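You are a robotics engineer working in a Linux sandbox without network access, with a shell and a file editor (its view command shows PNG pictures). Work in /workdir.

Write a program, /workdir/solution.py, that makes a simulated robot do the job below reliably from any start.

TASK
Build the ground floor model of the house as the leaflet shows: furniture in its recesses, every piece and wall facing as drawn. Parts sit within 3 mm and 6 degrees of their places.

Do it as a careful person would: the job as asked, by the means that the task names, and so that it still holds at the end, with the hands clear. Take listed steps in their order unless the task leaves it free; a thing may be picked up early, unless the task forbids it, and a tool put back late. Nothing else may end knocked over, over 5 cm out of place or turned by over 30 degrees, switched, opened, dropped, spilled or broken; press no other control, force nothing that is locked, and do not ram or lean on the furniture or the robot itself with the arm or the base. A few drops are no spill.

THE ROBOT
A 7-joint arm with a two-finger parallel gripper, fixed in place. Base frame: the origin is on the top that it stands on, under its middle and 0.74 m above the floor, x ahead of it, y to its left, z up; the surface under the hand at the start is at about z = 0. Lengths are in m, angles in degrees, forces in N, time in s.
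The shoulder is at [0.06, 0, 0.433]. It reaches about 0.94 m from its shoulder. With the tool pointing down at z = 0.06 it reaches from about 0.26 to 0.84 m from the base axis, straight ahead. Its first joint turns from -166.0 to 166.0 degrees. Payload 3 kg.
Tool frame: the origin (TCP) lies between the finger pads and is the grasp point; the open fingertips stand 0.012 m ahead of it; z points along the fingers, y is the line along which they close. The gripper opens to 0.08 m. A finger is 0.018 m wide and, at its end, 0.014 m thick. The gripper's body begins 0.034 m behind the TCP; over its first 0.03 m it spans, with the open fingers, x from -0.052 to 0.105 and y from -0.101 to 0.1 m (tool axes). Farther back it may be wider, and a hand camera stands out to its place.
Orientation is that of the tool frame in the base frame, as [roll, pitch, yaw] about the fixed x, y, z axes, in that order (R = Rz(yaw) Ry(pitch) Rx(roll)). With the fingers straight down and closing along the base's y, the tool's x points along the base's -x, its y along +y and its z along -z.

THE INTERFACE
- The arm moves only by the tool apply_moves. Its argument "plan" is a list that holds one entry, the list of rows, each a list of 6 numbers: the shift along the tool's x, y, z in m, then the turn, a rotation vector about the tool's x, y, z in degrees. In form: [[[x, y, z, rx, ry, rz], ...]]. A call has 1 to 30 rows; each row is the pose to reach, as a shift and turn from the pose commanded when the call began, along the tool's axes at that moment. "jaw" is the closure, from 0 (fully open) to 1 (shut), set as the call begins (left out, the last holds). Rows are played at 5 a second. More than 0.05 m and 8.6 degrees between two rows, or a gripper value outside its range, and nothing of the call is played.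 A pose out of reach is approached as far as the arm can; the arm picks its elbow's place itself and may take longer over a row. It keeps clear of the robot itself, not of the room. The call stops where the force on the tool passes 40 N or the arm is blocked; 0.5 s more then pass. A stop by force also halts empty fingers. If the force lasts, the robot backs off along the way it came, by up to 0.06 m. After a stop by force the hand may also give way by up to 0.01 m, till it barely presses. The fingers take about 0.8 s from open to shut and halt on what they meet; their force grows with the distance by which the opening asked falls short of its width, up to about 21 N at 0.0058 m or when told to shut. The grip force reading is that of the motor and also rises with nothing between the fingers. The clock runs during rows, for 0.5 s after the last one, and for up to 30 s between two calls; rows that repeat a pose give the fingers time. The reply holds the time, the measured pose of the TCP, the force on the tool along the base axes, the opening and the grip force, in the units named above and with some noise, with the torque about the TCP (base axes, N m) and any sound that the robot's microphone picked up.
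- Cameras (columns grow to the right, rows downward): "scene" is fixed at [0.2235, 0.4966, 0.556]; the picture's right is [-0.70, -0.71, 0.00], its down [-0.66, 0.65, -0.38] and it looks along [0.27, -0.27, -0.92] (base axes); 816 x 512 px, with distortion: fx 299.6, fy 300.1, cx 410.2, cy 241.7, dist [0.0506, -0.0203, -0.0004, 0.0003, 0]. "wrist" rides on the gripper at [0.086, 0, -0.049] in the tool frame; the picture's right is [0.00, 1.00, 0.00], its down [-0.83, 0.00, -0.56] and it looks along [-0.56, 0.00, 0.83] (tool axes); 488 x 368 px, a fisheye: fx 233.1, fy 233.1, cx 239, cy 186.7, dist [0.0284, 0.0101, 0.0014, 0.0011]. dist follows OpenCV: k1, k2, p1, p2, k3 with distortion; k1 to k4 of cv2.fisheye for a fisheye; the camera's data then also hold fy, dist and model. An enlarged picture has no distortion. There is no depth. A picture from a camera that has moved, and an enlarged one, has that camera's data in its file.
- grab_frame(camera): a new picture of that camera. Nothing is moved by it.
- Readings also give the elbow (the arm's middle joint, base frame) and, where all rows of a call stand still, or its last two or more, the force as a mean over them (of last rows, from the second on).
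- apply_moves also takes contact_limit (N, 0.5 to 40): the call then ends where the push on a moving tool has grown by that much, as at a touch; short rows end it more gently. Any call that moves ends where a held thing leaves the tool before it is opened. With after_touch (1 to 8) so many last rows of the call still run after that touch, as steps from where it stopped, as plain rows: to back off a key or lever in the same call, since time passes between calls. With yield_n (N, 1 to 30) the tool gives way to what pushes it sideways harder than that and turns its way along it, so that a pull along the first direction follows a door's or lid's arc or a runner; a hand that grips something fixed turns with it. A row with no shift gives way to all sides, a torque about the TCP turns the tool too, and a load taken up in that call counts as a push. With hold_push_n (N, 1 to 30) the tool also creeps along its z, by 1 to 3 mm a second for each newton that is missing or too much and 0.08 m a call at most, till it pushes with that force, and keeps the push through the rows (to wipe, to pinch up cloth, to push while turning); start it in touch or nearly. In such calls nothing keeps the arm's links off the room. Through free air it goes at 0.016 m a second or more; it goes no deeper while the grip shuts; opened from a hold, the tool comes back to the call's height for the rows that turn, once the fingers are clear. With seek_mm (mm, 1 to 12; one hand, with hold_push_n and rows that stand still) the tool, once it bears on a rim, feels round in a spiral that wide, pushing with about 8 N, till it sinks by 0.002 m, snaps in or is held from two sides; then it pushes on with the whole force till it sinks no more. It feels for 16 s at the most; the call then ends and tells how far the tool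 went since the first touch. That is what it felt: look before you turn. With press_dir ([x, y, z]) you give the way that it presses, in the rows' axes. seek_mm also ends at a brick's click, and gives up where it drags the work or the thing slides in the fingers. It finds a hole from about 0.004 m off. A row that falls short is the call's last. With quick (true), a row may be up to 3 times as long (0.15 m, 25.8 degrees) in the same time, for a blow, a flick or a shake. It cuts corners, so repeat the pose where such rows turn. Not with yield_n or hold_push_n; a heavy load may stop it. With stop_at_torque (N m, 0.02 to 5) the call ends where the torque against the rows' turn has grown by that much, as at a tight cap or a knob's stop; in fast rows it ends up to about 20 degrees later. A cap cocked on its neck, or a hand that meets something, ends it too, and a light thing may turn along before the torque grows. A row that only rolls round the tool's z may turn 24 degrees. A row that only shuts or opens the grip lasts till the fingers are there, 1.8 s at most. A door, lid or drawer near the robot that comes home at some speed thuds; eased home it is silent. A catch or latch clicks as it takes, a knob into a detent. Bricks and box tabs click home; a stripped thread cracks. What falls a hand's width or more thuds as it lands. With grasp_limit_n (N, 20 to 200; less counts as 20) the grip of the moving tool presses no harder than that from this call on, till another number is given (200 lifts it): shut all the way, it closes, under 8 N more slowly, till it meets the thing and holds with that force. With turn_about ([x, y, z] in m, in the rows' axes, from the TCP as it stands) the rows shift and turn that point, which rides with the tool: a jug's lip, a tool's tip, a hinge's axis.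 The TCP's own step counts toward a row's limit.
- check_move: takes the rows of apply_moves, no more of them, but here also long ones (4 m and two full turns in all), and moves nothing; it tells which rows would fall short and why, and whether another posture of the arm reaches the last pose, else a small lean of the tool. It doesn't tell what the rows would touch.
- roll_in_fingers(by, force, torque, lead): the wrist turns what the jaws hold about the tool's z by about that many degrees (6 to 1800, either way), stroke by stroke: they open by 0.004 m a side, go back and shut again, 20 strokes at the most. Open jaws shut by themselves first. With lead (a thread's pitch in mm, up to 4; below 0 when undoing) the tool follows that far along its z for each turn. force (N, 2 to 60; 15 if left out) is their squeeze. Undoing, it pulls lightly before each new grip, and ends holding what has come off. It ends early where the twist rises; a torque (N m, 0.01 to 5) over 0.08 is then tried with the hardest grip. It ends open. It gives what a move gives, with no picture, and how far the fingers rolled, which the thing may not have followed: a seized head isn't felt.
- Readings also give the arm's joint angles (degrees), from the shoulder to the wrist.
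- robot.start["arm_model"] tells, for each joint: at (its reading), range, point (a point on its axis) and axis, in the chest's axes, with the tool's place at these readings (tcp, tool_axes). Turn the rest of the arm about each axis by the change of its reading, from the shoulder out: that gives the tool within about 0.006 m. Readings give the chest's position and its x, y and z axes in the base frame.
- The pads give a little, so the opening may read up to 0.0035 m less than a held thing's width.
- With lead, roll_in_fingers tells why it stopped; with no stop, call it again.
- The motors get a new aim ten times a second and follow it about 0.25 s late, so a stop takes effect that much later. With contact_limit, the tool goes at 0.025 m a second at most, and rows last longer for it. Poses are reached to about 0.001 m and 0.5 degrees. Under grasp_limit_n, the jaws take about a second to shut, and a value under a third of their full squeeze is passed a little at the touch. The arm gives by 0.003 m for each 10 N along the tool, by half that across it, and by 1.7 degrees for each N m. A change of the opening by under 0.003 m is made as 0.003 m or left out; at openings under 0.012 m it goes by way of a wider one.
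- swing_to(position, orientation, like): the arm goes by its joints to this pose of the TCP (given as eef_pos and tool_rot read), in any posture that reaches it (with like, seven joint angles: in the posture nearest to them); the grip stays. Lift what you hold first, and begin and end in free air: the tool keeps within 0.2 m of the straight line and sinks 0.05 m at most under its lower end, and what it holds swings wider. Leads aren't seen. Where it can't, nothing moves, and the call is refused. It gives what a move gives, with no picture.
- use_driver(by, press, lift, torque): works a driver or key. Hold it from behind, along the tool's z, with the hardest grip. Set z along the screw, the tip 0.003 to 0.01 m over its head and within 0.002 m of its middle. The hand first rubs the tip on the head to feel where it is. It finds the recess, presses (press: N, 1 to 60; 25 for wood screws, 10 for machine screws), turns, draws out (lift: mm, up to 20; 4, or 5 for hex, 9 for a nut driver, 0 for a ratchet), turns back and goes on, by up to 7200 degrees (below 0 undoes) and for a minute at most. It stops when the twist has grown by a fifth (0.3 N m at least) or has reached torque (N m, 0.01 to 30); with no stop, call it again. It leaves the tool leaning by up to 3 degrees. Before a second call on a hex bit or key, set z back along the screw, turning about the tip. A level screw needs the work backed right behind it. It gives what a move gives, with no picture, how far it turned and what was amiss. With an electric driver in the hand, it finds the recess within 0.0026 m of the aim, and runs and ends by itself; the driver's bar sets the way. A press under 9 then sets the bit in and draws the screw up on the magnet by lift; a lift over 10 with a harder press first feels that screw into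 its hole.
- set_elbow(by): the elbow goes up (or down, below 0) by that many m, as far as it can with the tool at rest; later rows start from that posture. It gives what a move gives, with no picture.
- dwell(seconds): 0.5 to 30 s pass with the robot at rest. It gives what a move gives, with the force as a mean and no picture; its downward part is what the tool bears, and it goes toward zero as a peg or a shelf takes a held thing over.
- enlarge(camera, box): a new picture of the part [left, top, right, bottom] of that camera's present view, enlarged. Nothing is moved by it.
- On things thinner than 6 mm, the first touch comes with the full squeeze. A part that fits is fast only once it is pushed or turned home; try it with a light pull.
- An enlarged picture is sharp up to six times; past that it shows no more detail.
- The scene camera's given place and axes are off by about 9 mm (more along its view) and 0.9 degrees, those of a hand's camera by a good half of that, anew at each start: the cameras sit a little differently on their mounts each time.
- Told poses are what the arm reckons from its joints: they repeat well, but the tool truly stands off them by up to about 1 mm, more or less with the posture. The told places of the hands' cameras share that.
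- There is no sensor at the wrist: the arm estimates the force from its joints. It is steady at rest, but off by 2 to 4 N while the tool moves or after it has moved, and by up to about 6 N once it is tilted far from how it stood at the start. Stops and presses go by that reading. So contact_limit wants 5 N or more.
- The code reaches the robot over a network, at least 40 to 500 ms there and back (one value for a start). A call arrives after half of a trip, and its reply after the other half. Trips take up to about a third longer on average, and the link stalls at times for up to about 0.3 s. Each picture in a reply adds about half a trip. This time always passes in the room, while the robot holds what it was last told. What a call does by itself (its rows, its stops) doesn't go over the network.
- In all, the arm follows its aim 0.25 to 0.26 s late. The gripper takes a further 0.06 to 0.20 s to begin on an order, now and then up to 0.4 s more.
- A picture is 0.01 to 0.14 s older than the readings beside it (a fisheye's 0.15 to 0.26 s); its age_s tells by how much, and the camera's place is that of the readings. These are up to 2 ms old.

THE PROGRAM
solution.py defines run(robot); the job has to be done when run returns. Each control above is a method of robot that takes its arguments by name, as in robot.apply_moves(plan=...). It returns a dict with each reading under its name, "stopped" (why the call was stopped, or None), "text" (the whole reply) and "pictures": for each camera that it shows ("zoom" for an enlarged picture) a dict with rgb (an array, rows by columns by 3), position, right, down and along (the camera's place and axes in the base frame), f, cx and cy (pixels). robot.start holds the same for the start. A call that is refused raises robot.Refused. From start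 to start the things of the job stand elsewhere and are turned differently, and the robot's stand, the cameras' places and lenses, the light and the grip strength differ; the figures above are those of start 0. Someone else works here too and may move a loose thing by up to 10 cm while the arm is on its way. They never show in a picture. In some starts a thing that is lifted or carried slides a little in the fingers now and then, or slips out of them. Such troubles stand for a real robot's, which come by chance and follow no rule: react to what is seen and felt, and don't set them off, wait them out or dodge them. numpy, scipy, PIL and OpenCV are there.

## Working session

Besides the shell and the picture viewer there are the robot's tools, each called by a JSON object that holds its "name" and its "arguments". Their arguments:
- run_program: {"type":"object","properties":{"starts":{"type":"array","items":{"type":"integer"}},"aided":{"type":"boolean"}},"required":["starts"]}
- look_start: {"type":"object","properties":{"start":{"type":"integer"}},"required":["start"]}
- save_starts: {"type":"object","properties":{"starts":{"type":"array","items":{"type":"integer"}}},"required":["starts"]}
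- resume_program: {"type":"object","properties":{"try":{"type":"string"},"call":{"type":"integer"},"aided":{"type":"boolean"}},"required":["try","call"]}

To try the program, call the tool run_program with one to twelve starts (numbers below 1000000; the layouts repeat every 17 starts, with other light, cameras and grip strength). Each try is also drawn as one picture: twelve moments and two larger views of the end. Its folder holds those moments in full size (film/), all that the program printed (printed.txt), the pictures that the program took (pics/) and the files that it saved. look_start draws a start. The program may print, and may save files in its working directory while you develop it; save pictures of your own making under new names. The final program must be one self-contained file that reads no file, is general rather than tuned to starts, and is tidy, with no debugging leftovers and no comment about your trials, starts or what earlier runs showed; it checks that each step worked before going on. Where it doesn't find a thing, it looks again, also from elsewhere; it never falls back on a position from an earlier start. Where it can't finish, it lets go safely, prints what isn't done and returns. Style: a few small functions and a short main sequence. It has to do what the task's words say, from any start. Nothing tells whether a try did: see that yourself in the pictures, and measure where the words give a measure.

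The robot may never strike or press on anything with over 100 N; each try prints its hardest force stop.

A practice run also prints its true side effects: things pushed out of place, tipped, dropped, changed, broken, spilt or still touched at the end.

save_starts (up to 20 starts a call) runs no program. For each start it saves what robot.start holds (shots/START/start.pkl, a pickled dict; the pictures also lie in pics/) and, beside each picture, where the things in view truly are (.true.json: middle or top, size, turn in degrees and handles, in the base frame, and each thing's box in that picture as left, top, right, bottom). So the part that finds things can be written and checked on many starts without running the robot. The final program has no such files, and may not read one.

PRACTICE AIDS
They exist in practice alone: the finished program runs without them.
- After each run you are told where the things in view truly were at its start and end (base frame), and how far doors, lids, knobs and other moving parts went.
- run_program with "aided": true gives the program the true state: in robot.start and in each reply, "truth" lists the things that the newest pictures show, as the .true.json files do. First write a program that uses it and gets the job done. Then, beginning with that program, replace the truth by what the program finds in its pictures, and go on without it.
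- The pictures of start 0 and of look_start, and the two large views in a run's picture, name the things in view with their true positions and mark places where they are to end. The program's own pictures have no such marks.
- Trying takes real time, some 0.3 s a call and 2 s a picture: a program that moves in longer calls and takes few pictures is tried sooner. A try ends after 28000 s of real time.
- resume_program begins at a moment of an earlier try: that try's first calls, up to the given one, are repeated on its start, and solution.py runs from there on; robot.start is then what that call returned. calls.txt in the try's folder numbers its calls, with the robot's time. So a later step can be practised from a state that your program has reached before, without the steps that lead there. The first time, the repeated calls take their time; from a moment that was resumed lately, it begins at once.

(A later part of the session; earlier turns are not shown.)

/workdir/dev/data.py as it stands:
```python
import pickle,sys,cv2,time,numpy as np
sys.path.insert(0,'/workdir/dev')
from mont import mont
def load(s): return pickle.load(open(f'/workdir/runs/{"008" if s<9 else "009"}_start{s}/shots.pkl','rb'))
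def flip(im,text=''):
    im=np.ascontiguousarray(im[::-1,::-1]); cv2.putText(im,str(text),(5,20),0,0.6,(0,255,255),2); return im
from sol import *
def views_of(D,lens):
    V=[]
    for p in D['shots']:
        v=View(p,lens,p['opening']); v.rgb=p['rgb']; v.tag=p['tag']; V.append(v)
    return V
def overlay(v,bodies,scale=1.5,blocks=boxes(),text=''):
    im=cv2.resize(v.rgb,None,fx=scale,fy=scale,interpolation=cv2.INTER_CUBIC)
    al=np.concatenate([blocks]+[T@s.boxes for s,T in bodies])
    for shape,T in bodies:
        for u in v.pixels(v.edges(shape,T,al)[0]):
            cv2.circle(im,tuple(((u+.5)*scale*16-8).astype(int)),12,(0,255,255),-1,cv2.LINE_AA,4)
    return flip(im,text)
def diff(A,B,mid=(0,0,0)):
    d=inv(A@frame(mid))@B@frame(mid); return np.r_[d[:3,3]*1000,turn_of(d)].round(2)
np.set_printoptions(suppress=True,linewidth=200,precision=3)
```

```bash
cd /workdir && cat src/60_finding.py; cat /tmp/s95.py; cat dev/hook_drop.py dev/hook_log.py dev/hook_r95.py; cat dev/chk.py
```

```text
# ---------------------------------------------------------------- finding things

def spots(step):
    """Places on the table within the arm's reach."""
    places = grid(np.arange(-0.4, 1, step), np.arange(-0.9, 0.9, step), [0])
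    reach = norm(places[:, :2] - SHOULDER[:2], axis=1)
    return places[(reach > 0.1) & (reach < 0.92)]


def bearing_of(place):
    return np.degrees(np.arctan2(*(place - SHOULDER)[1::-1]))


def overlook(bench, reach, bearing):
    """A picture from high up of the table round this place; places near the robot are seen from outside."""
    place = apply(turned('z', bearing), np.array([reach, 0, 0])) + SHOULDER * [1, 1, 0]
    return bench.look(place, 0.27, 0.5, bearing + 180 * (reach < 0.4), 60 if reach > 0.6 else 70)


def find_large(shape, views, known, lean=0):
    """The pose of a large thing that stands flat on the table, or None."""
    poses = combined(frame(spots(0.025)), turned('z', np.arange(0, 360, 10)), turned('x', lean))
    poses, scores = search(shape, poses, views, known, (13, 13, 0, 0, 0, 5))
    blocks, readings = np.concatenate([STAND] + [T @ other.boxes for other, T in known]), [(0, None)]
    for pose, score, shifts in zip(poses, scores, (np.arange(-0.04, 0.041, 0.008), [0], [0], [0])):
        for guess in pose @ frame(grid(shifts, [0], [0])):
            T, quality = fit(shape, guess, views, blocks, (7, 5, 3, 2, 2), (10, 10, 2, 1, 0.3, 3))
            edges_found = quality * sum(len(view.edges(shape, T, blocks)[0]) for view in views)
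            readings.append((score * edges_found * (quality > 0.35), T))
    return max(readings, key=lambda reading: reading[0])[1]


def find_base(bench):
    first = bearing_of(bench.poses['base'][:3, 3]) if 'base' in bench.poses else 35
    for turn in (0, -30, 30, -70, 70, -110):
        view = overlook(bench, 0.45, first + turn)
        T = find_large(bench.house()[0], [view], [])
        if T is not None:
            return bench.move_base(T)
    raise Trouble('the base is not to be seen')


def calibrate(bench, wide_views):
    """Finds the camera's true seat and colour cast, and the base's exact pose, from all round the base."""
    (shape, blocks), lens, T = bench.house(), bench.arm.lens, bench.poses['base']
    top, bearing = apply(T, shape.faces[abs(shape.faces[:, 2] - 0.018) < 1e-4]), bearing_of(T[:3, 3])
    near = [bench.look(top.mean(0), 0.15, 0.28, bearing + turn, steepness)
            for turn, steepness in ((180, 70), (-90, 50), (0, 85), (90, 60))]
    views = near + [view for view in wide_views if view.sees(top).mean() > 0.7]
    for reaches in ((30, 20, 12, 7, 5, 3, 2), (7, 5, 3, 2, 2), (3, 2, 2)):
        guesses = T @ frame(grid(*[[0, -0.008, 0.008][:3 if reaches[0] > 10 else 1]] * 2, [0]))
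        sightings = np.array([best_fit(shape, guesses, [view], blocks, reaches)[0] for view in views])
        T, misfit = lens.calibrate(views, sightings)
    if misfit > 3:
        raise Trouble('the pictures of the base do not agree')
    bench.move_base(T)
    tones = [view.tones(view.pixels(top[view.sees(top, bench.blocks('base')), None]))[:, 0] for view in near]
    lens.cast = np.median(np.vstack(tones), 0)


def find_fixtures(bench, views):
    """Finds the leaflet and the boards, and with these the walls in their holders."""
    known = [(SHAPES[name], bench.poses[name]) for name in ('base', *bench.placed) if name in bench.poses]
    for name in ('leaflet', *RACKS):
        walls = tuple(wall for wall in RACKS.get(name, ()) if wall not in bench.taken)
        shape = rack(name, walls) if walls else SHAPES[name]
        T = find_large(shape, views, known, -27 if name == 'leaflet' else 0)
        T = bench.poses.get(name) if T is None else T
        if T is None:
            raise Trouble(f'the {name} is not to be seen')
        known.append((shape, T))
        bench.poses.update({wall: T @ frame((0, RACKS[name][wall] * MM, 0.008)) for wall in walls}, **{name: T})


def settler(bench, name):
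    """A function that lets poses of the part down on the table, a board or the base; if it fell, on any thing."""
    shape, cell = SHAPES[name], 0.002
    feet = np.r_[shape.corners[(shape.corners @ sphere(40).T).argmax(0)], shape.edges[::len(shape.edges) // 12]]
    flats = np.concatenate([bench.poses[flat] @ boxes(SHAPES[flat].blocks[0][1:]) for flat in (*RACKS, 'base')])
    layers = [(np.unique(feet, axis=0), flats)]
    if name in bench.fallen:
        rim = shape.edges[np.unique(shape.edges // 0.012, axis=0, return_index=True)[1]]
        layers.append((rim, bench.blocks(name, 'leaflet')[len(STAND):]))
    grounds = np.zeros((len(layers), 1000, 1000), 'f4')
    for ground, (_, blocks) in zip(grounds, layers):
        for corners in sorted(apply(blocks, CUBE), key=lambda corners: corners[:, 2].max()):
            cv2.fillConvexPoly(ground, cv2.convexHull(np.int32(corners[:, :2] / cell + 500)), corners[:, 2].max())

    @in_batches(5000)
    def settle(poses):
        lifts = []
        for ground, (feet, _) in zip(grounds, layers):
            points = apply(np.float32(poses), np.float32(feet))
            x, y = np.clip(points[..., :2] / cell + 500, 0, 999).astype(np.int16).T
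            lifts.append((ground[y, x].T - points[..., 2]).max(1))
        higher = lifts[-1] > lifts[0] + 0.003
        poses = np.r_[poses, poses[higher]]
        poses[:, 2, 3] += np.r_[lifts[0], lifts[-1][higher]]
        return poses
    return settle


def attitudes(name):
    """The ways in which the part may be turned when it is at rest."""
    if 'wall' in name:
        leans = turned('y', [0, -22, 22]), turned('x', [0, 45, 90, -45, -90])
        return combined(turned('z', np.arange(0, 360, 10)), *leans)
    return combined(turned('z', np.arange(0, 360, 20)), RESTS)


def twins(name, T):
    """The poses in which the part looks just as it does in this one."""
    return T @ turned('z', [0, 180] if name in SYMMETRIC else [0])


def recognise(bench, name, views):
    """How the part lies near its last pose: the pose, its score and the score of the next best reading."""
    shape, T, blocks = SHAPES[name], bench.poses[name], bench.blocks(name)
    turns = np.r_[frame(turn=[turn_of(T), *Rotation.random(800, 0).as_rotvec(degrees=True)]), attitudes(name)]
    places = apply(T, shape.middle) + grid(*[np.arange(-2, 3) * 0.007] * 2, [0])
    poses = combined(frame(places), turns, frame(-shape.middle))
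    found = search(shape, poses, views, bench.known(name), (4, 4, 0, 8, 8, 8), settler(bench, name), 40)[0]
    flips = combined(turned('z', [0, 90, 180, 270]), RESTS)
    flips = flips[abs(abs(flips[:, :3, :3]) @ shape.size - shape.size).max(1) < 0.006]
    any_way_up = 'wall' not in name or name in bench.fallen

    def judged(guesses):
        fits = [fit(shape, guess, views, blocks)[0] for guess in guesses]
        return [(pose, evidence(shape, pose, views, blocks) * (any_way_up or pose[2, 2] > -0.7)) for pose in fits]
    readings = judged([T, *found[:5]])
    readings += judged(max(readings, key=lambda r: r[1])[0] @ frame(shape.middle) @ flips @ frame(-shape.middle))
    best, score = max(readings, key=lambda r: r[1])
    alike = twins(name, best)
    rival = max([other for pose, other in readings if shape.gap(alike, pose).min() > 0.008], default=0)
    return alike[shape.gap(alike, T).argmin()], score, rival


def look_at(bench, name, views, steepness=55):
    """A close picture of the part, from another side than these views."""
    middle, radius = apply(bench.poses[name], SHAPES[name].middle), norm(SHAPES[name].size) / 2 + 0.025
    return bench.look(middle, radius, max(0.2, 2 * radius), None, steepness, name, views)


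def inspect(bench, name):
    """Looks at the part from several sides till it is plain how it lies; tells whether it is there at all."""
    views = []
    for least, enough in ((0, 1), (0.17, 0.4), (0.21, 0.29), (0.22, 0.29), (0.22, 0.22)):
        views.append(look_at(bench, name, views))
        if least:
            bench.poses[name], score, rival = recognise(bench, name, views)
            if score < least:
                bench.forget(name)
                return False
            if score > enough and rival < 0.92 * score:
                break
    bench.views[name] = views
    return True


def find_part(bench, name, views, places):
    """Searches those of the places where the pictures show edges of no known thing; tells whether the part is found."""
    shape, known, busy = SHAPES[name], bench.known(name), np.zeros(len(places))
    for view in views:
        clues, covered = view.clues(known)
        edginess = (clues[:8].sum(0) / 255 + 3 / 255 * ('wall' in name) * clues[8 + shape.tints[0]]) * ~covered
        edginess, u = cv2.blur(edginess, (21, 21)), np.float32(view.pixels(places + [0, 0, 0.02]))
        busy = np.maximum(busy, cv2.remap(edginess, u[None], None, cv2.INTER_NEAREST)[0])
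    free = clearance(frame(places + [0, 0, 0.015])[:, None] @ boxes((-1, 1) * 3), STAND) > 0.005
    leaflet = apply(inv(bench.poses['leaflet']), places)
    places = places[(busy > 0.45) & free & ((leaflet[:, 1] < 0) | (abs(leaflet[:, 0]) > 0.25))]
    for _ in range(3):
        poses = combined(frame(places), attitudes(name), frame(-shape.middle))
        if len(poses):
            bench.poses[name] = search(shape, poses, views, known, (6, 6, 0, 6, 6, 10), settler(bench, name))[0][0]
            places = places[norm((places - apply(bench.poses[name], shape.middle))[:, :2], axis=1) > 0.025]
            if inspect(bench, name):
                return True
    return False


def round_the_kit(bench, margin):
    """Places within this margin of the base and the boards."""
    places = spots(0.012)
    outside = [abs(apply(inv(bench.poses[name]), places)) - SHAPES[name].size / 2 for name in ('base', *RACKS)]
    return places[np.max(outside, 2).min(0) < margin]


def find_again(bench, name, place):
    """Searches round the place where the part was; tells whether it is found."""
    views, places, place = [], spots(0.012), place * [1, 1, 0]
    bench.forget(name)
    for _ in range(2):
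        views.append(bench.look(place, 0.17, 0.36, None, 65, unlike=views))
    return find_part(bench, name, views, places[norm((places - place)[:, :2], axis=1) < 0.15])


def survey(bench):
    """Finds the base, the fixtures and the parts that are not accounted for."""
    find_base(bench)
    bearing = bearing_of(bench.poses['base'][:3, 3]) + RANDOM.uniform(-4, 4)
    stations = (0.45, 10), (0.67, -30), (0.67, 0), (0.67, 30), (0.3, 55), (0.3, 0), (0.3, -55)
    views = [overlook(bench, reach, bearing + turn) for reach, turn in stations]
    find_fixtures(bench, views)
    calibrate(bench, views)
    find_fixtures(bench, views)
    missing = [name for name in SEARCH_ORDER if name not in bench.poses]
    further = (0.55, 45), (0.5, 20), (0.5, -20), (0.55, -45), (0.3, -25), (0.3, 25), (0.3, 85)
    for margin, stations in ((0.13, ()), (0.25, further)):
        views += [overlook(bench, reach, bearing + turn) for reach, turn in stations if missing]
        missing = [name for name in missing if not find_part(bench, name, views, round_the_kit(bench, margin))]


import sys; sys.path.insert(0,'/tmp')
from s89 import *
name='033_start95'; L=Lens(); vs=run_views(name,L,0,12)
base=find_large(SHAPES['base'],vs[:1],[]); B=calib(vs,base); base0=B.poses['base']
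allv={v.id:v for v in run_views(name,L,0,200)}
R=Run('024_start1'); B=R.bench(30); B.arm.lens=L; B.held=None; B.fallen={'spine wall'}; B.poses={'base':base0}; B.taken=set(); B.placed=set()
find_fixtures(B,vs[1:8])
for n in list(PLACES)[:6]: B.poses[n]=base0@PLACES[n]; B.placed.add(n)
sh=SHAPES['spine wall']; out={}
for ids,ap in ((('317','321'),'324'),(('357','363'),'366'),(('379','382'),'386'),(('422','427'),'432'),(('446','451'),'454'),(('472','476'),'483'),(('494','498'),None)):
    views=[allv[i] for i in ids]
    for v in views: hand(v,.002)
    poses=combined(frame(spots(.012)),turned('z',np.arange(0,360,10)),turned('x',[90,-90]),frame(-sh.middle))
    v=views[0]; mid=v.eye-v.pose[:3,2]*v.eye[2]/v.pose[2,2]
    poses=poses[norm(apply(poses,sh.middle[None])[:,0,:2]-mid[:2],axis=1)<.12]
    B.poses.pop('spine wall',None)
    B.poses['spine wall']=search(sh,poses,views,B.known(),(6,6,0,6,6,10),settler(B,'spine wall'))[0][0]
    T,sc,rv=recognise(B,'spine wall',views); out[ids[1]]=T
    print(ids,'score %.2f'%sc,'mid',apply(T,sh.middle).round(3),'x',T[:3,0].round(2),'z',T[:3,2].round(2))
    if ap:
        tool=allv[ap].told@inv(CAMERA); g=inv(T)@tool
        print('    tool z (world)',tool[:3,2].round(2),'in part: y',g[:3,1].round(2),'z',g[:3,2].round(2),'at',(g[:3,3]*1000).round(),'+50z',((g@frame((0,0,.05)))[:3,3]*1000).round())
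pickle.dump((L.mount,L.cast,dict(B.poses),out),open('/tmp/c95.pkl','wb'))


# ======== development hook: lets parts go on the way, to practise the recovery
_R = np.random.default_rng(); _dropped = set()
DROP = [_R.choice(list(RACKS['long board'])), _R.choice(list(RACKS['cross board']))]
_travel = Bench.travel
def _dropping(self, goal):
    if self.held in DROP and self.held not in _dropped and self.plan.final:
        joints, spare = self.arm.solve(goal[None]); way = self.route(joints[0])
        if way is not None:
            _dropped.add(self.held); k = min(len(way), int(_R.uniform(0.05, 1.15) * len(way)) + 1)
            self.arm.move(self.arm.links(way[:k])[0], step=0.048)
            log('  INJECT', self.held, k, len(way), (self.arm.pose[:3, 3] * 1e3).round())
            self.arm.grip(self.arm.opening + 0.02); self.arm.grip(0)
            raise Trouble('the arm was stopped on its way')
    return _travel(self, goal)
Bench.travel = _dropping
CAP = 3300


# ======== development hook
import pickle, time, sys, traceback, re, resource
np.set_printoptions(suppress=True, linewidth=200, precision=2)
LOG = dict(views=[], events=[])
_G = globals(); _B = [None]; _TR = [None]; _F = open('log.txt', 'w')
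def log(*a): print(*a, file=_F, flush=True)
def dd(A, B):
    d = inv(A) @ B; return np.r_[d[:3, 3] * 1000, turn_of(d)].round(1)
def _name(shape): return next((n for n, s in SHAPES.items() if s is shape), 'rack')
_vi = View.__init__
def _view(self, picture, lens, opening):
    _vi(self, picture, lens, opening); self.id = len(LOG['views'])
    p = dict(picture); p['rgb'] = cv2.imencode('.jpg', picture['rgb'][..., ::-1], [1, 97])[1]; b = _B[0]
    LOG['views'].append(dict(picture=p, opening=opening, mount=lens.mount.copy(), cast=lens.cast.copy(), poses=dict(b.poses), held=b.held, hold=b.hold, plan=b.plan and b.plan.grip and tuple(b.plan._replace(grip=tuple(b.plan.grip))), placed=set(b.placed), fallen=set(b.fallen), taken=set(b.taken), truth=_TR[0], why=sys._getframe(3).f_code.co_name))
View.__init__ = _view
_bi = Bench.__init__
def _bench(self, robot): _B[0] = self; _bi(self, robot)
Bench.__init__ = _bench
def wrap(name, after=None, before=None):
    f = _G[name]
    def g(*a, **k):
        if before: before(*a, **k)
        t = time.process_time()
        try: r = f(*a, **k)
        except Trouble as e:
            log('  !!', name, e); raise
        if after: after(r, time.process_time() - t, *a, **k)
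        return r
    _G[name] = g
def _fit(r, t, shape, T, views, *a, **k):
    who = sys._getframe(2).f_code.co_name.replace('fit_held', 'sight')
    if who in ('approach', 'sight', 'is_seated', 'review'): log('    fit', who, _name(shape), 'v', [v.id for v in views], 'q %.2f' % r[1], dd(T, r[0]))
wrap('fit', _fit)
wrap('recognise', lambda r, t, b, n, v: log('  recognise', n, [x.id for x in v], '%.2f %.2f' % r[1:], (apply(r[0], SHAPES[n].middle) * 1000).round(1), 'yaw %.1f tilt %.1f' % (heading_of(r[0]), np.degrees(np.arccos(min(1, r[0][2, 2]))))))
wrap('find_large', lambda r, t, s, *a: log('  large', _name(s), None if r is None else ((r[:3, 3] * 1000).round(1), round(heading_of(r), 1))))
wrap('calibrate', lambda r, t, b, v: log('  mount', dd(np.eye(4), b.arm.lens.mount), 'cast', b.arm.lens.cast, 'base', dd(np.eye(4), b.poses['base'])))
def _tilt(T): return round(np.degrees(np.arccos(np.clip(-T[2, 2], -1, 1))))
wrap('plan_for', lambda p, t, b, n: log('  plan', n, 'NONE') if not p.grip else log('  plan', n, 'final' if p.final else 'PARK', 'c%.1f' % p.cost, 'tilt', _tilt(b.poses[n] @ p.grip.pose), _tilt(b.poses['base'] @ p.goal @ p.grip.pose), 'w%.1f o%.1f a%d' % (p.grip.width * 1e3, p.grip.opening * 1e3, p.grip.area * 1e6), (p.grip.pose[:3, 3] * 1e3).round(), 'in', (p.way_in * 1e3).round(), 'up', (p.way_up * 1e3).round(), '%.0fs' % t))
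wrap('install', lambda r, t, b, n: log('==', n, r, 'cpu %.0f' % t), lambda b, n: log('>>', n, 'call', _N[0], 'real %.0f' % (time.time() - _T0)))
wrap('is_seated', lambda r, t, b, n, v: log('  seated', r) if n in b.taken else None)
wrap('steer', lambda r, t, b, g, p: log('    steer', dd(g @ b.hold @ frame(p), b.arm.pose @ b.hold @ frame(p))))
for _n in ('check', 'take', 'put', 'locate', 'survey', 'empty_hand', 'make_room'): wrap(_n)
wrap('review', lambda r, t, b: log('  review: missing', missing(b)))
wrap('find_again', lambda r, t, b, n, p: log('  find_again', n, r, (p * 1e3).round(), 'cpu %.0f' % t))
_N = [0]; _T0 = time.time(); CAP = 3600
class Spy:
    def __init__(self, robot): self.r = robot; self.start = robot.start; self.Refused = robot.Refused
    def __getattr__(self, n):
        f = getattr(self.r, n)
        def g(**k):
            if time.time() - _T0 > CAP: raise RuntimeError('dev time cap')
            r = f(**k); _N[0] += 1; b = _B[0]; _TR[0] = r.get('truth', _TR[0])
            if n not in ('enlarge', 'check_move'):
                opts = {a: v for a, v in k.items() if a not in ('plan', 'position', 'orientation', 'like')}
                tail = ' '.join(l for l in r['text'].split('\n') if not re.match(r'(time|eef_pos|tool_rot|force|mean force|ft_torque|grip_width|finger_force|joint|elbow|chest)', l)).replace('the force on the tool changed by as much as was asked; the commanded pose now lies on the row\'s line, as far along as the tool got', 'touch').strip(); tail = re.sub(r'stops so far: \d+, the hardest at \d+ N ?', '', tail); odd = r.get('stopped') or tail
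                if odd or (n == 'apply_moves' and opts):
                    rel = dd(b.poses['base'] @ b.plan.goal, reading(r) @ b.arm.trim @ b.hold) if b.held else ''
                    log('    #%d' % _N[0], n, opts, 'F', r.get('force'), 'w%.1f' % (r['grip_width'] * 1e3), rel, tail[:90], '' if tail else r.get('stopped') or '')
                LOG['events'].append((_N[0], n, opts, r['text']))
            return r
        return g
_run = run
def run(robot):
    t = time.time()
    try: _run(Spy(robot))
    except Exception: log(traceback.format_exc()); print(traceback.format_exc()[-600:])
    finally:
        log('real %.0f cpu %.0f mem %d' % (time.time() - t, time.process_time(), resource.getrusage(0).ru_maxrss // 1024))
        pickle.dump(LOG, open('log.pkl', 'wb'))
def _bf(r, t, shape, G, views, *a, **k):
    who = sys._getframe(2).f_code.co_name
    if who in ('fit_held', 'is_seated', 'review'): log('    fit best', who, _name(shape), 'v', [v.id for v in views], 'q %.2f' % r[1], dd(G[len(G) // 2 if who == 'fit_held' else 0], r[0]))
wrap('best_fit', _bf)


# ======== development hook: goes on from the fallen spine wall of start 95
def _peek(bench):
    a = bench.arm
    log('   peek', 'w%.1f' % (a.opening * 1e3), a.reply['finger_force'], a.reply['force'], a.reply['ft_torque'])
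    a.picture(apply(a.pose, CUBE * [0.02, 0.05, 0.015]))
_lift = lift
def lift(bench):
    _peek(bench); _lift(bench); _peek(bench)
def _go(robot):
    now = robot.dwell(seconds=0.5)
    robot.start = {'stopped': None, 'time': 0.0, 'eef_pos': [0.4531, 0.1126, 0.2973], 'tool_rot': [-180.0, 0.0, 180.0], 'force': [0.0, 0.0, 0.0], 'ft_torque': [0.0, 0.0, 0.0], 'grip_width': 0.08, 'finger_force': 0.0, 'joint angles': [13.8, -10.8, 2.2, 153.3, 0.7, 37.5, 15.5], 'elbow': [0.08, 0.0081, 0.759], 'chest position': [-0.0, 0.0001, 0.4331], 'chest axes': [[1.0, 0.0004, 0.0], [-0.0004, 1.0, 0.0], [0.0, 0.0, 1.0]], 'arm_model': {'at': [13.85, -10.81, 2.21, 153.3, 0.67, 37.52, 15.46], 'range': [[-164.0, 164.0], [-99.0, 99.0], [-164.0, 164.0], [6.0, 174.0], [-164.0, 164.0], [-33.0, 179.0], [-209.0, 119.0]], 'point': [[0.06, 0.0, 0.0], [0.06, 0.0, 0.0], [0.0025, -0.0142, 0.3104], [0.0803, 0.0083, 0.3259], [0.3684, 0.0891, 0.0715], [0.3684, 0.0891, 0.0715], [0.4532, 0.1125, -0.0356]], 'axis': [[0.0, 0.0, 1.0], [-0.2393, 0.9709, 0.0], [-0.1821, -0.0449, 0.9823], [-0.2758, 0.9612, -0.0072], [0.5867, 0.1624, -0.7933], [-0.2669, 0.9637, -0.0001], [-0.0003, -0.0001, -1.0]], 'slides': [False, False, False, False, False, False, False], 'tcp': [0.4532, 0.1125, -0.1356], 'tool_axes': [[-1.0, -0.0002, 0.0003], [-0.0002, 1.0, -0.0001], [-0.0003, -0.0001, -1.0]]}, 'pictures': {'wrist': {'position': [0.3673, 0.1132, 0.3468], 'right': [0.001, 1.0, -0.0012], 'down': [0.8272, -0.0001, 0.5619], 'along': [0.5619, -0.0016, -0.8272], 'f': 233.1, 'cx': 239.0, 'cy': 186.7, 'fy': 233.1, 'dist': [0.0284, 0.0101, 0.0014, 0.0011], 'model': 'fisheye', 'age_s': 0.224}}}; robot.start['pictures']['wrist']['rgb'] = np.zeros((368, 488, 3))
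    bench = Bench(robot); bench.arm.note(now)
    bench.arm.lens.mount, bench.arm.lens.cast, bench.poses = np.array([[0.9999932120347214, 0.0006712349170709224, 0.0036228894775981904, -0.00025046050820650556], [-0.0007201883341981109, 0.9999082342716491, 0.013527910574664527, 0.0029981390938027984], [-0.003613476614573816, -0.013530427910415107, 0.9999019303448299, -0.001884057752182236], [0.0, 0.0, 0.0, 1.0]]), np.array([4.682333469390869, 0.16909928619861603, 0.27276983857154846]), {k: np.array(v) for k, v in {'base': [[-0.9998567238133016, 0.016927162872415184, -5.47943562800957e-05, 0.4665011714872937], [-0.01692724989328712, -0.9998528228504439, 0.002793000008705429, 0.31754374785453765], [-7.50872575291281e-06, 0.0027935273560762285, 0.9999960980666521, -0.00018056392963208871], [0.0, 0.0, 0.0, 1.0]], 'leaflet': [[0.9947021817696291, -0.08999877104983887, -0.04967686375223712, 0.5191124687569939], [0.10276227889454162, 0.8833988762938519, 0.45721585646077484, 0.46547348486529155], [0.0027356204305597877, -0.4598985176887159, 0.8879672684331228, 0.00530985886766433], [0.0, 0.0, 0.0, 1.0]], 'front door wall': [[0.9999949142462492, 0.00304830350696303, 0.0009377245682411156, 0.12684908104688683], [-0.0030481170199929816, 0.9999953344330629, -0.00020023670588345833, 0.29412264587200737], [-0.0009383305754771413, 0.0001973773933123591, 0.9999995402888419, 0.008450672114628518], [0.0, 0.0, 0.0, 1.0]], 'lounge wall': [[-0.9998567238133016, 0.016927162872415184, -5.47943562800957e-05, 0.4677887258439654], [-0.01692724989328712, -0.9998528228504439, 0.002793000008705429, 0.2414856710357146], [-7.50872575291281e-06, 0.0027935273560762285, 0.9999960980666521, 0.011031980580898486], [0.0, 0.0, 0.0, 1.0]], 'long board': [[0.9999949142462492, 0.00304830350696303, 0.0009377245682411156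, 0.12682633773280608], [-0.0030481170199929816, 0.9999953344330629, -0.00020023670588345833, 0.28912427109348915], [-0.0009383305754771413, 0.0001973773933123591, 0.9999995402888419, 0.00044968890535122125], [0.0, 0.0, 0.0, 1.0]], 'kitchen wall': [[0.9999943946258759, -0.0031345565215780027, 0.001176975888308655, 0.7546096184153509], [0.0031407619948347295, 0.9999809797424132, -0.0053080851062702284, 0.3002787493889771], [-0.0011603150091371347, 0.005311751953606158, 0.999985219370898, 0.00796827454383564], [0.0, 0.0, 0.0, 1.0]], 'patio door wall': [[0.9999943946258759, -0.0031345565215780027, 0.001176975888308655, 0.754452890589272], [0.0031407619948347295, 0.9999809797424132, -0.0053080851062702284, 0.35027779837609774], [-0.0011603150091371347, 0.005311751953606158, 0.999985219370898, 0.008233862141515948], [0.0, 0.0, 0.0, 1.0]], 'gable wall': [[0.9999943946258759, -0.0031345565215780027, 0.001176975888308655, 0.7542961627631931], [0.0031407619948347295, 0.9999809797424132, -0.0053080851062702284, 0.4002768473632184], [-0.0011603150091371347, 0.005311751953606158, 0.999985219370898, 0.008499449739196255], [0.0, 0.0, 0.0, 1.0]], 'cross board': [[0.9999943946258759, -0.0031345565215780027, 0.001176975888308655, 0.7546158753908523], [0.0031407619948347295, 0.9999809797424132, -0.0053080851062702284, 0.29532130917111515], [-0.0011603150091371347, 0.005311751953606158, 0.999985219370898, -5.8165970899574926e-05], [0.0, 0.0, 0.0, 1.0]], 'sofa': [[-0.9998567238133016, 0.016927162872415184, -5.47943562800957e-05, 0.40160866428791575], [-0.01692724989328712, -0.9998528228504439, 0.002793000008705429, 0.26337685191832266], [-7.50872575291281e-06, 0.0027935273560762285, 0.9999960980666521, 0.013967223671754148], [0.0, 0.0, 0.0, 1.0]], 'table': [[-0.9998567238133016, 0.016927162872415184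, -5.47943562800957e-05, 0.5149538305280399], [-0.01692724989328712, -0.9998528228504439, 0.002793000008705429, 0.28529853668819827], [-7.50872575291281e-06, 0.0027935273560762285, 0.9999960980666521, 0.01391220686675073], [0.0, 0.0, 0.0, 1.0]], 'cabinet': [[-0.9998567238133016, 0.016927162872415184, -5.47943562800957e-05, 0.44948645150055366], [-0.01692724989328712, -0.9998528228504439, 0.002793000008705429, 0.25918671034896956], [-7.50872575291281e-06, 0.0027935273560762285, 0.9999960980666521, 0.013981550225625519], [0.0, 0.0, 0.0, 1.0]], 'kitchen': [[-0.9998567238133016, 0.016927162872415184, -5.47943562800957e-05, 0.5133117803179815], [-0.01692724989328712, -0.9998528228504439, 0.002793000008705429, 0.3763834361248844], [-7.50872575291281e-06, 0.0027935273560762285, 0.9999960980666521, 0.01365771577373961], [0.0, 0.0, 0.0, 1.0]], 'staircase': [[-0.9998567238133016, 0.016927162872415184, -5.47943562800957e-05, 0.38679908962812626], [-0.01692724989328712, -0.9998528228504439, 0.002793000008705429, 0.35833940095509353], [-7.50872575291281e-06, 0.0027935273560762285, 0.9999960980666521, 0.013701180752275752], [0.0, 0.0, 0.0, 1.0]], 'spine wall': [[0.3771271330444561, -0.004546207189741386, 0.9261503428287751, 0.5124587139779501], [0.9261541350846332, 0.00583933000114338, -0.3771000136446208, 0.057331625938155995], [-0.0036937226891665224, 0.9999726167377418, 0.006412658369962114, 0.002779785355817662], [0.0, 0.0, 0.0, 1.0]]}.items()}
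    bench.placed = set(list(PLACES)[:6]); bench.taken = bench.placed | {'spine wall'}; bench.fallen = {'spine wall'}
    for _ in range(ROUNDS):
        try:
            if bench.held: empty_hand(bench)
            else: install(bench, 'spine wall')
        except Trouble as why: print(why)
        if 'spine wall' in bench.placed: break
        bench.tries['spine wall'] += 1
ROUNDS = 5
_run = _go
import sys; sys.path.insert(0,'/workdir/dev')
from sol import *
N=['front door wall','spine wall','lounge wall','kitchen wall','patio door wall','gable wall','table','kitchen','cabinet','sofa','staircase']
for line in sys.stdin:
    s,rest=line.split(':'); v=np.array([[float(x) for x in p.split()] for p in rest.split(';')])
    B=frame((*v[0,:2]*MM,0),(0,0,v[0,3])); out=[]
    for n,r in zip(N,v[1:]):
        P=B@PLACES[n]; m=apply(P,SHAPES[n].middle)*1000; k=180 if n in SYMMETRIC else 360
        out.append((norm(m-r[:3]),abs((heading_of(P)+180*(n=='kitchen')-r[3]+k/2)%k-k/2),n))
    print(s,'worst %.1f mm (%s), %.0f deg'%(max(out)[0],max(out)[2],max(o[1] for o in out)))
```

```bash
cd /workdir && cat /tmp/pl.py /tmp/sub.py; cat dev/replay.py; ls runs | tail -40
```

```text
import sys,re,time; sys.path.insert(0,'/workdir/dev')
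from replay import *
# re-plan every first plan of the logged runs
for d in sorted(glob.glob('runs/02[4-5]*'))[int(sys.argv[1])::2]:
    R=Run(d[5:]); seen=set(); line=[]
    for k,e in enumerate(R.V[:-1]):
        n=R.V[k+1]['held']
        if n and not e['held'] and n not in seen and 'wall' not in n:
            seen.add(n); B=R.bench(k); old=B.plan; t=time.process_time(); p=plan_for(B,n)
            line.append('%s %s%.1f>%s%.1f %.0fs'%(n[:4],'F' if old.final else 'P',old.cost,'F' if p.final else 'P',p.cost,time.process_time()-t))
    print(d[5:],' | '.join(line),flush=True)
def sub(f,a,b,c=1):
    s=open('/workdir/src/'+f).read(); assert s.count(a)>=1,(f,a); open('/workdir/src/'+f,'w').write(s.replace(a,b) if c==0 else s.replace(a,b,c))
import sys,re,glob; sys.path.insert(0,'/workdir/dev')
from data import *
import sol
class Rb: pass
class Run:
    def __init__(s,name):
        s.dir=sorted(glob.glob(f'/workdir/runs/{name}*'))[0]; s.L=pickle.load(open(s.dir+'/log.pkl','rb')); s.V=s.L['views']; s.text=open(s.dir+'/log.txt').read()
        s.start=int(s.dir.split('start')[1].split('_')[0])
    def lens(s,k):
        L=Lens(); L.mount=s.V[k]['mount']; L.cast=s.V[k]['cast']; return L
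    def view(s,k,lens=None):
        e=s.V[k]; p=dict(e['picture']); p['rgb']=np.ascontiguousarray(cv2.imdecode(p['rgb'],1)[...,::-1]); v=View(p,lens or s.lens(k),e['opening']); v.rgb=p['rgb']; v.id=k; return v
    def bench(s,k):
        r=Rb(); r.start=pickle.load(open(f'/workdir/shots/{s.start%17}/start.pkl','rb')); B=Bench(r); e=s.V[k]
        B.poses=dict(e['poses']); B.held=e['held']; B.hold=e['hold']; B.placed=set(e['placed']); B.fallen=set(e.get('fallen',())); B.taken=set(e.get('taken',())); B.arm.lens=s.lens(k); B.arm.opening=e['opening']
        p=e['picture']; T=frame(p['position']); T[:3,:3]=np.c_[p['right'],p['down'],p['along']]; B.arm.pose=T@inv(CAMERA)
        if e['plan']: B.plan=Plan(*e['plan']); g=B.plan.grip; B.plan=B.plan._replace(grip=Grip(*(g if len(g)==6 else (g[0],*g))))
        return B
    def show(s,ids,cols=4,size=370,names=None,out='/workdir/pics/a.png',after=1):
        ims=[]
        for k in ids:
            v=s.view(k); e=s.V[min(k+after,len(s.V)-1)]; P=dict(e['poses']); h=s.V[k]['held']
            if h and e['held']==h: P[h]=v.told@inv(CAMERA)@e['hold']
            ims.append(cv2.resize(overlay(v,[(SHAPES[n],T) for n,T in P.items() if names is None or n in names],1.5,text=f"{k} {s.V[k]['why']}"),(size,size),interpolation=cv2.INTER_AREA))
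        ims+=[ims[0]*0]*(-len(ims)%cols)
        cv2.imwrite(out,np.vstack([np.hstack(ims[i:i+cols]) for i in range(0,len(ims),cols)])[...,::-1])
026_start65
026_start66
027_start67
027_start68
027_start69
027_start70
027_start71
027_start72
028_start73
028_start74
028_start75
028_start76
028_start77
028_start86
029_start74
030_start78
030_start79
030_start80
030_start81
030_start82
030_start83
031_start103
031_start84
031_start85
031_start87
031_start88
031_start89
032_start106
032_start120
032_start90
032_start91
032_start92
032_start93
033_start94
033_start95
033_start96
033_start97
033_start98
033_start99
035_start95
```

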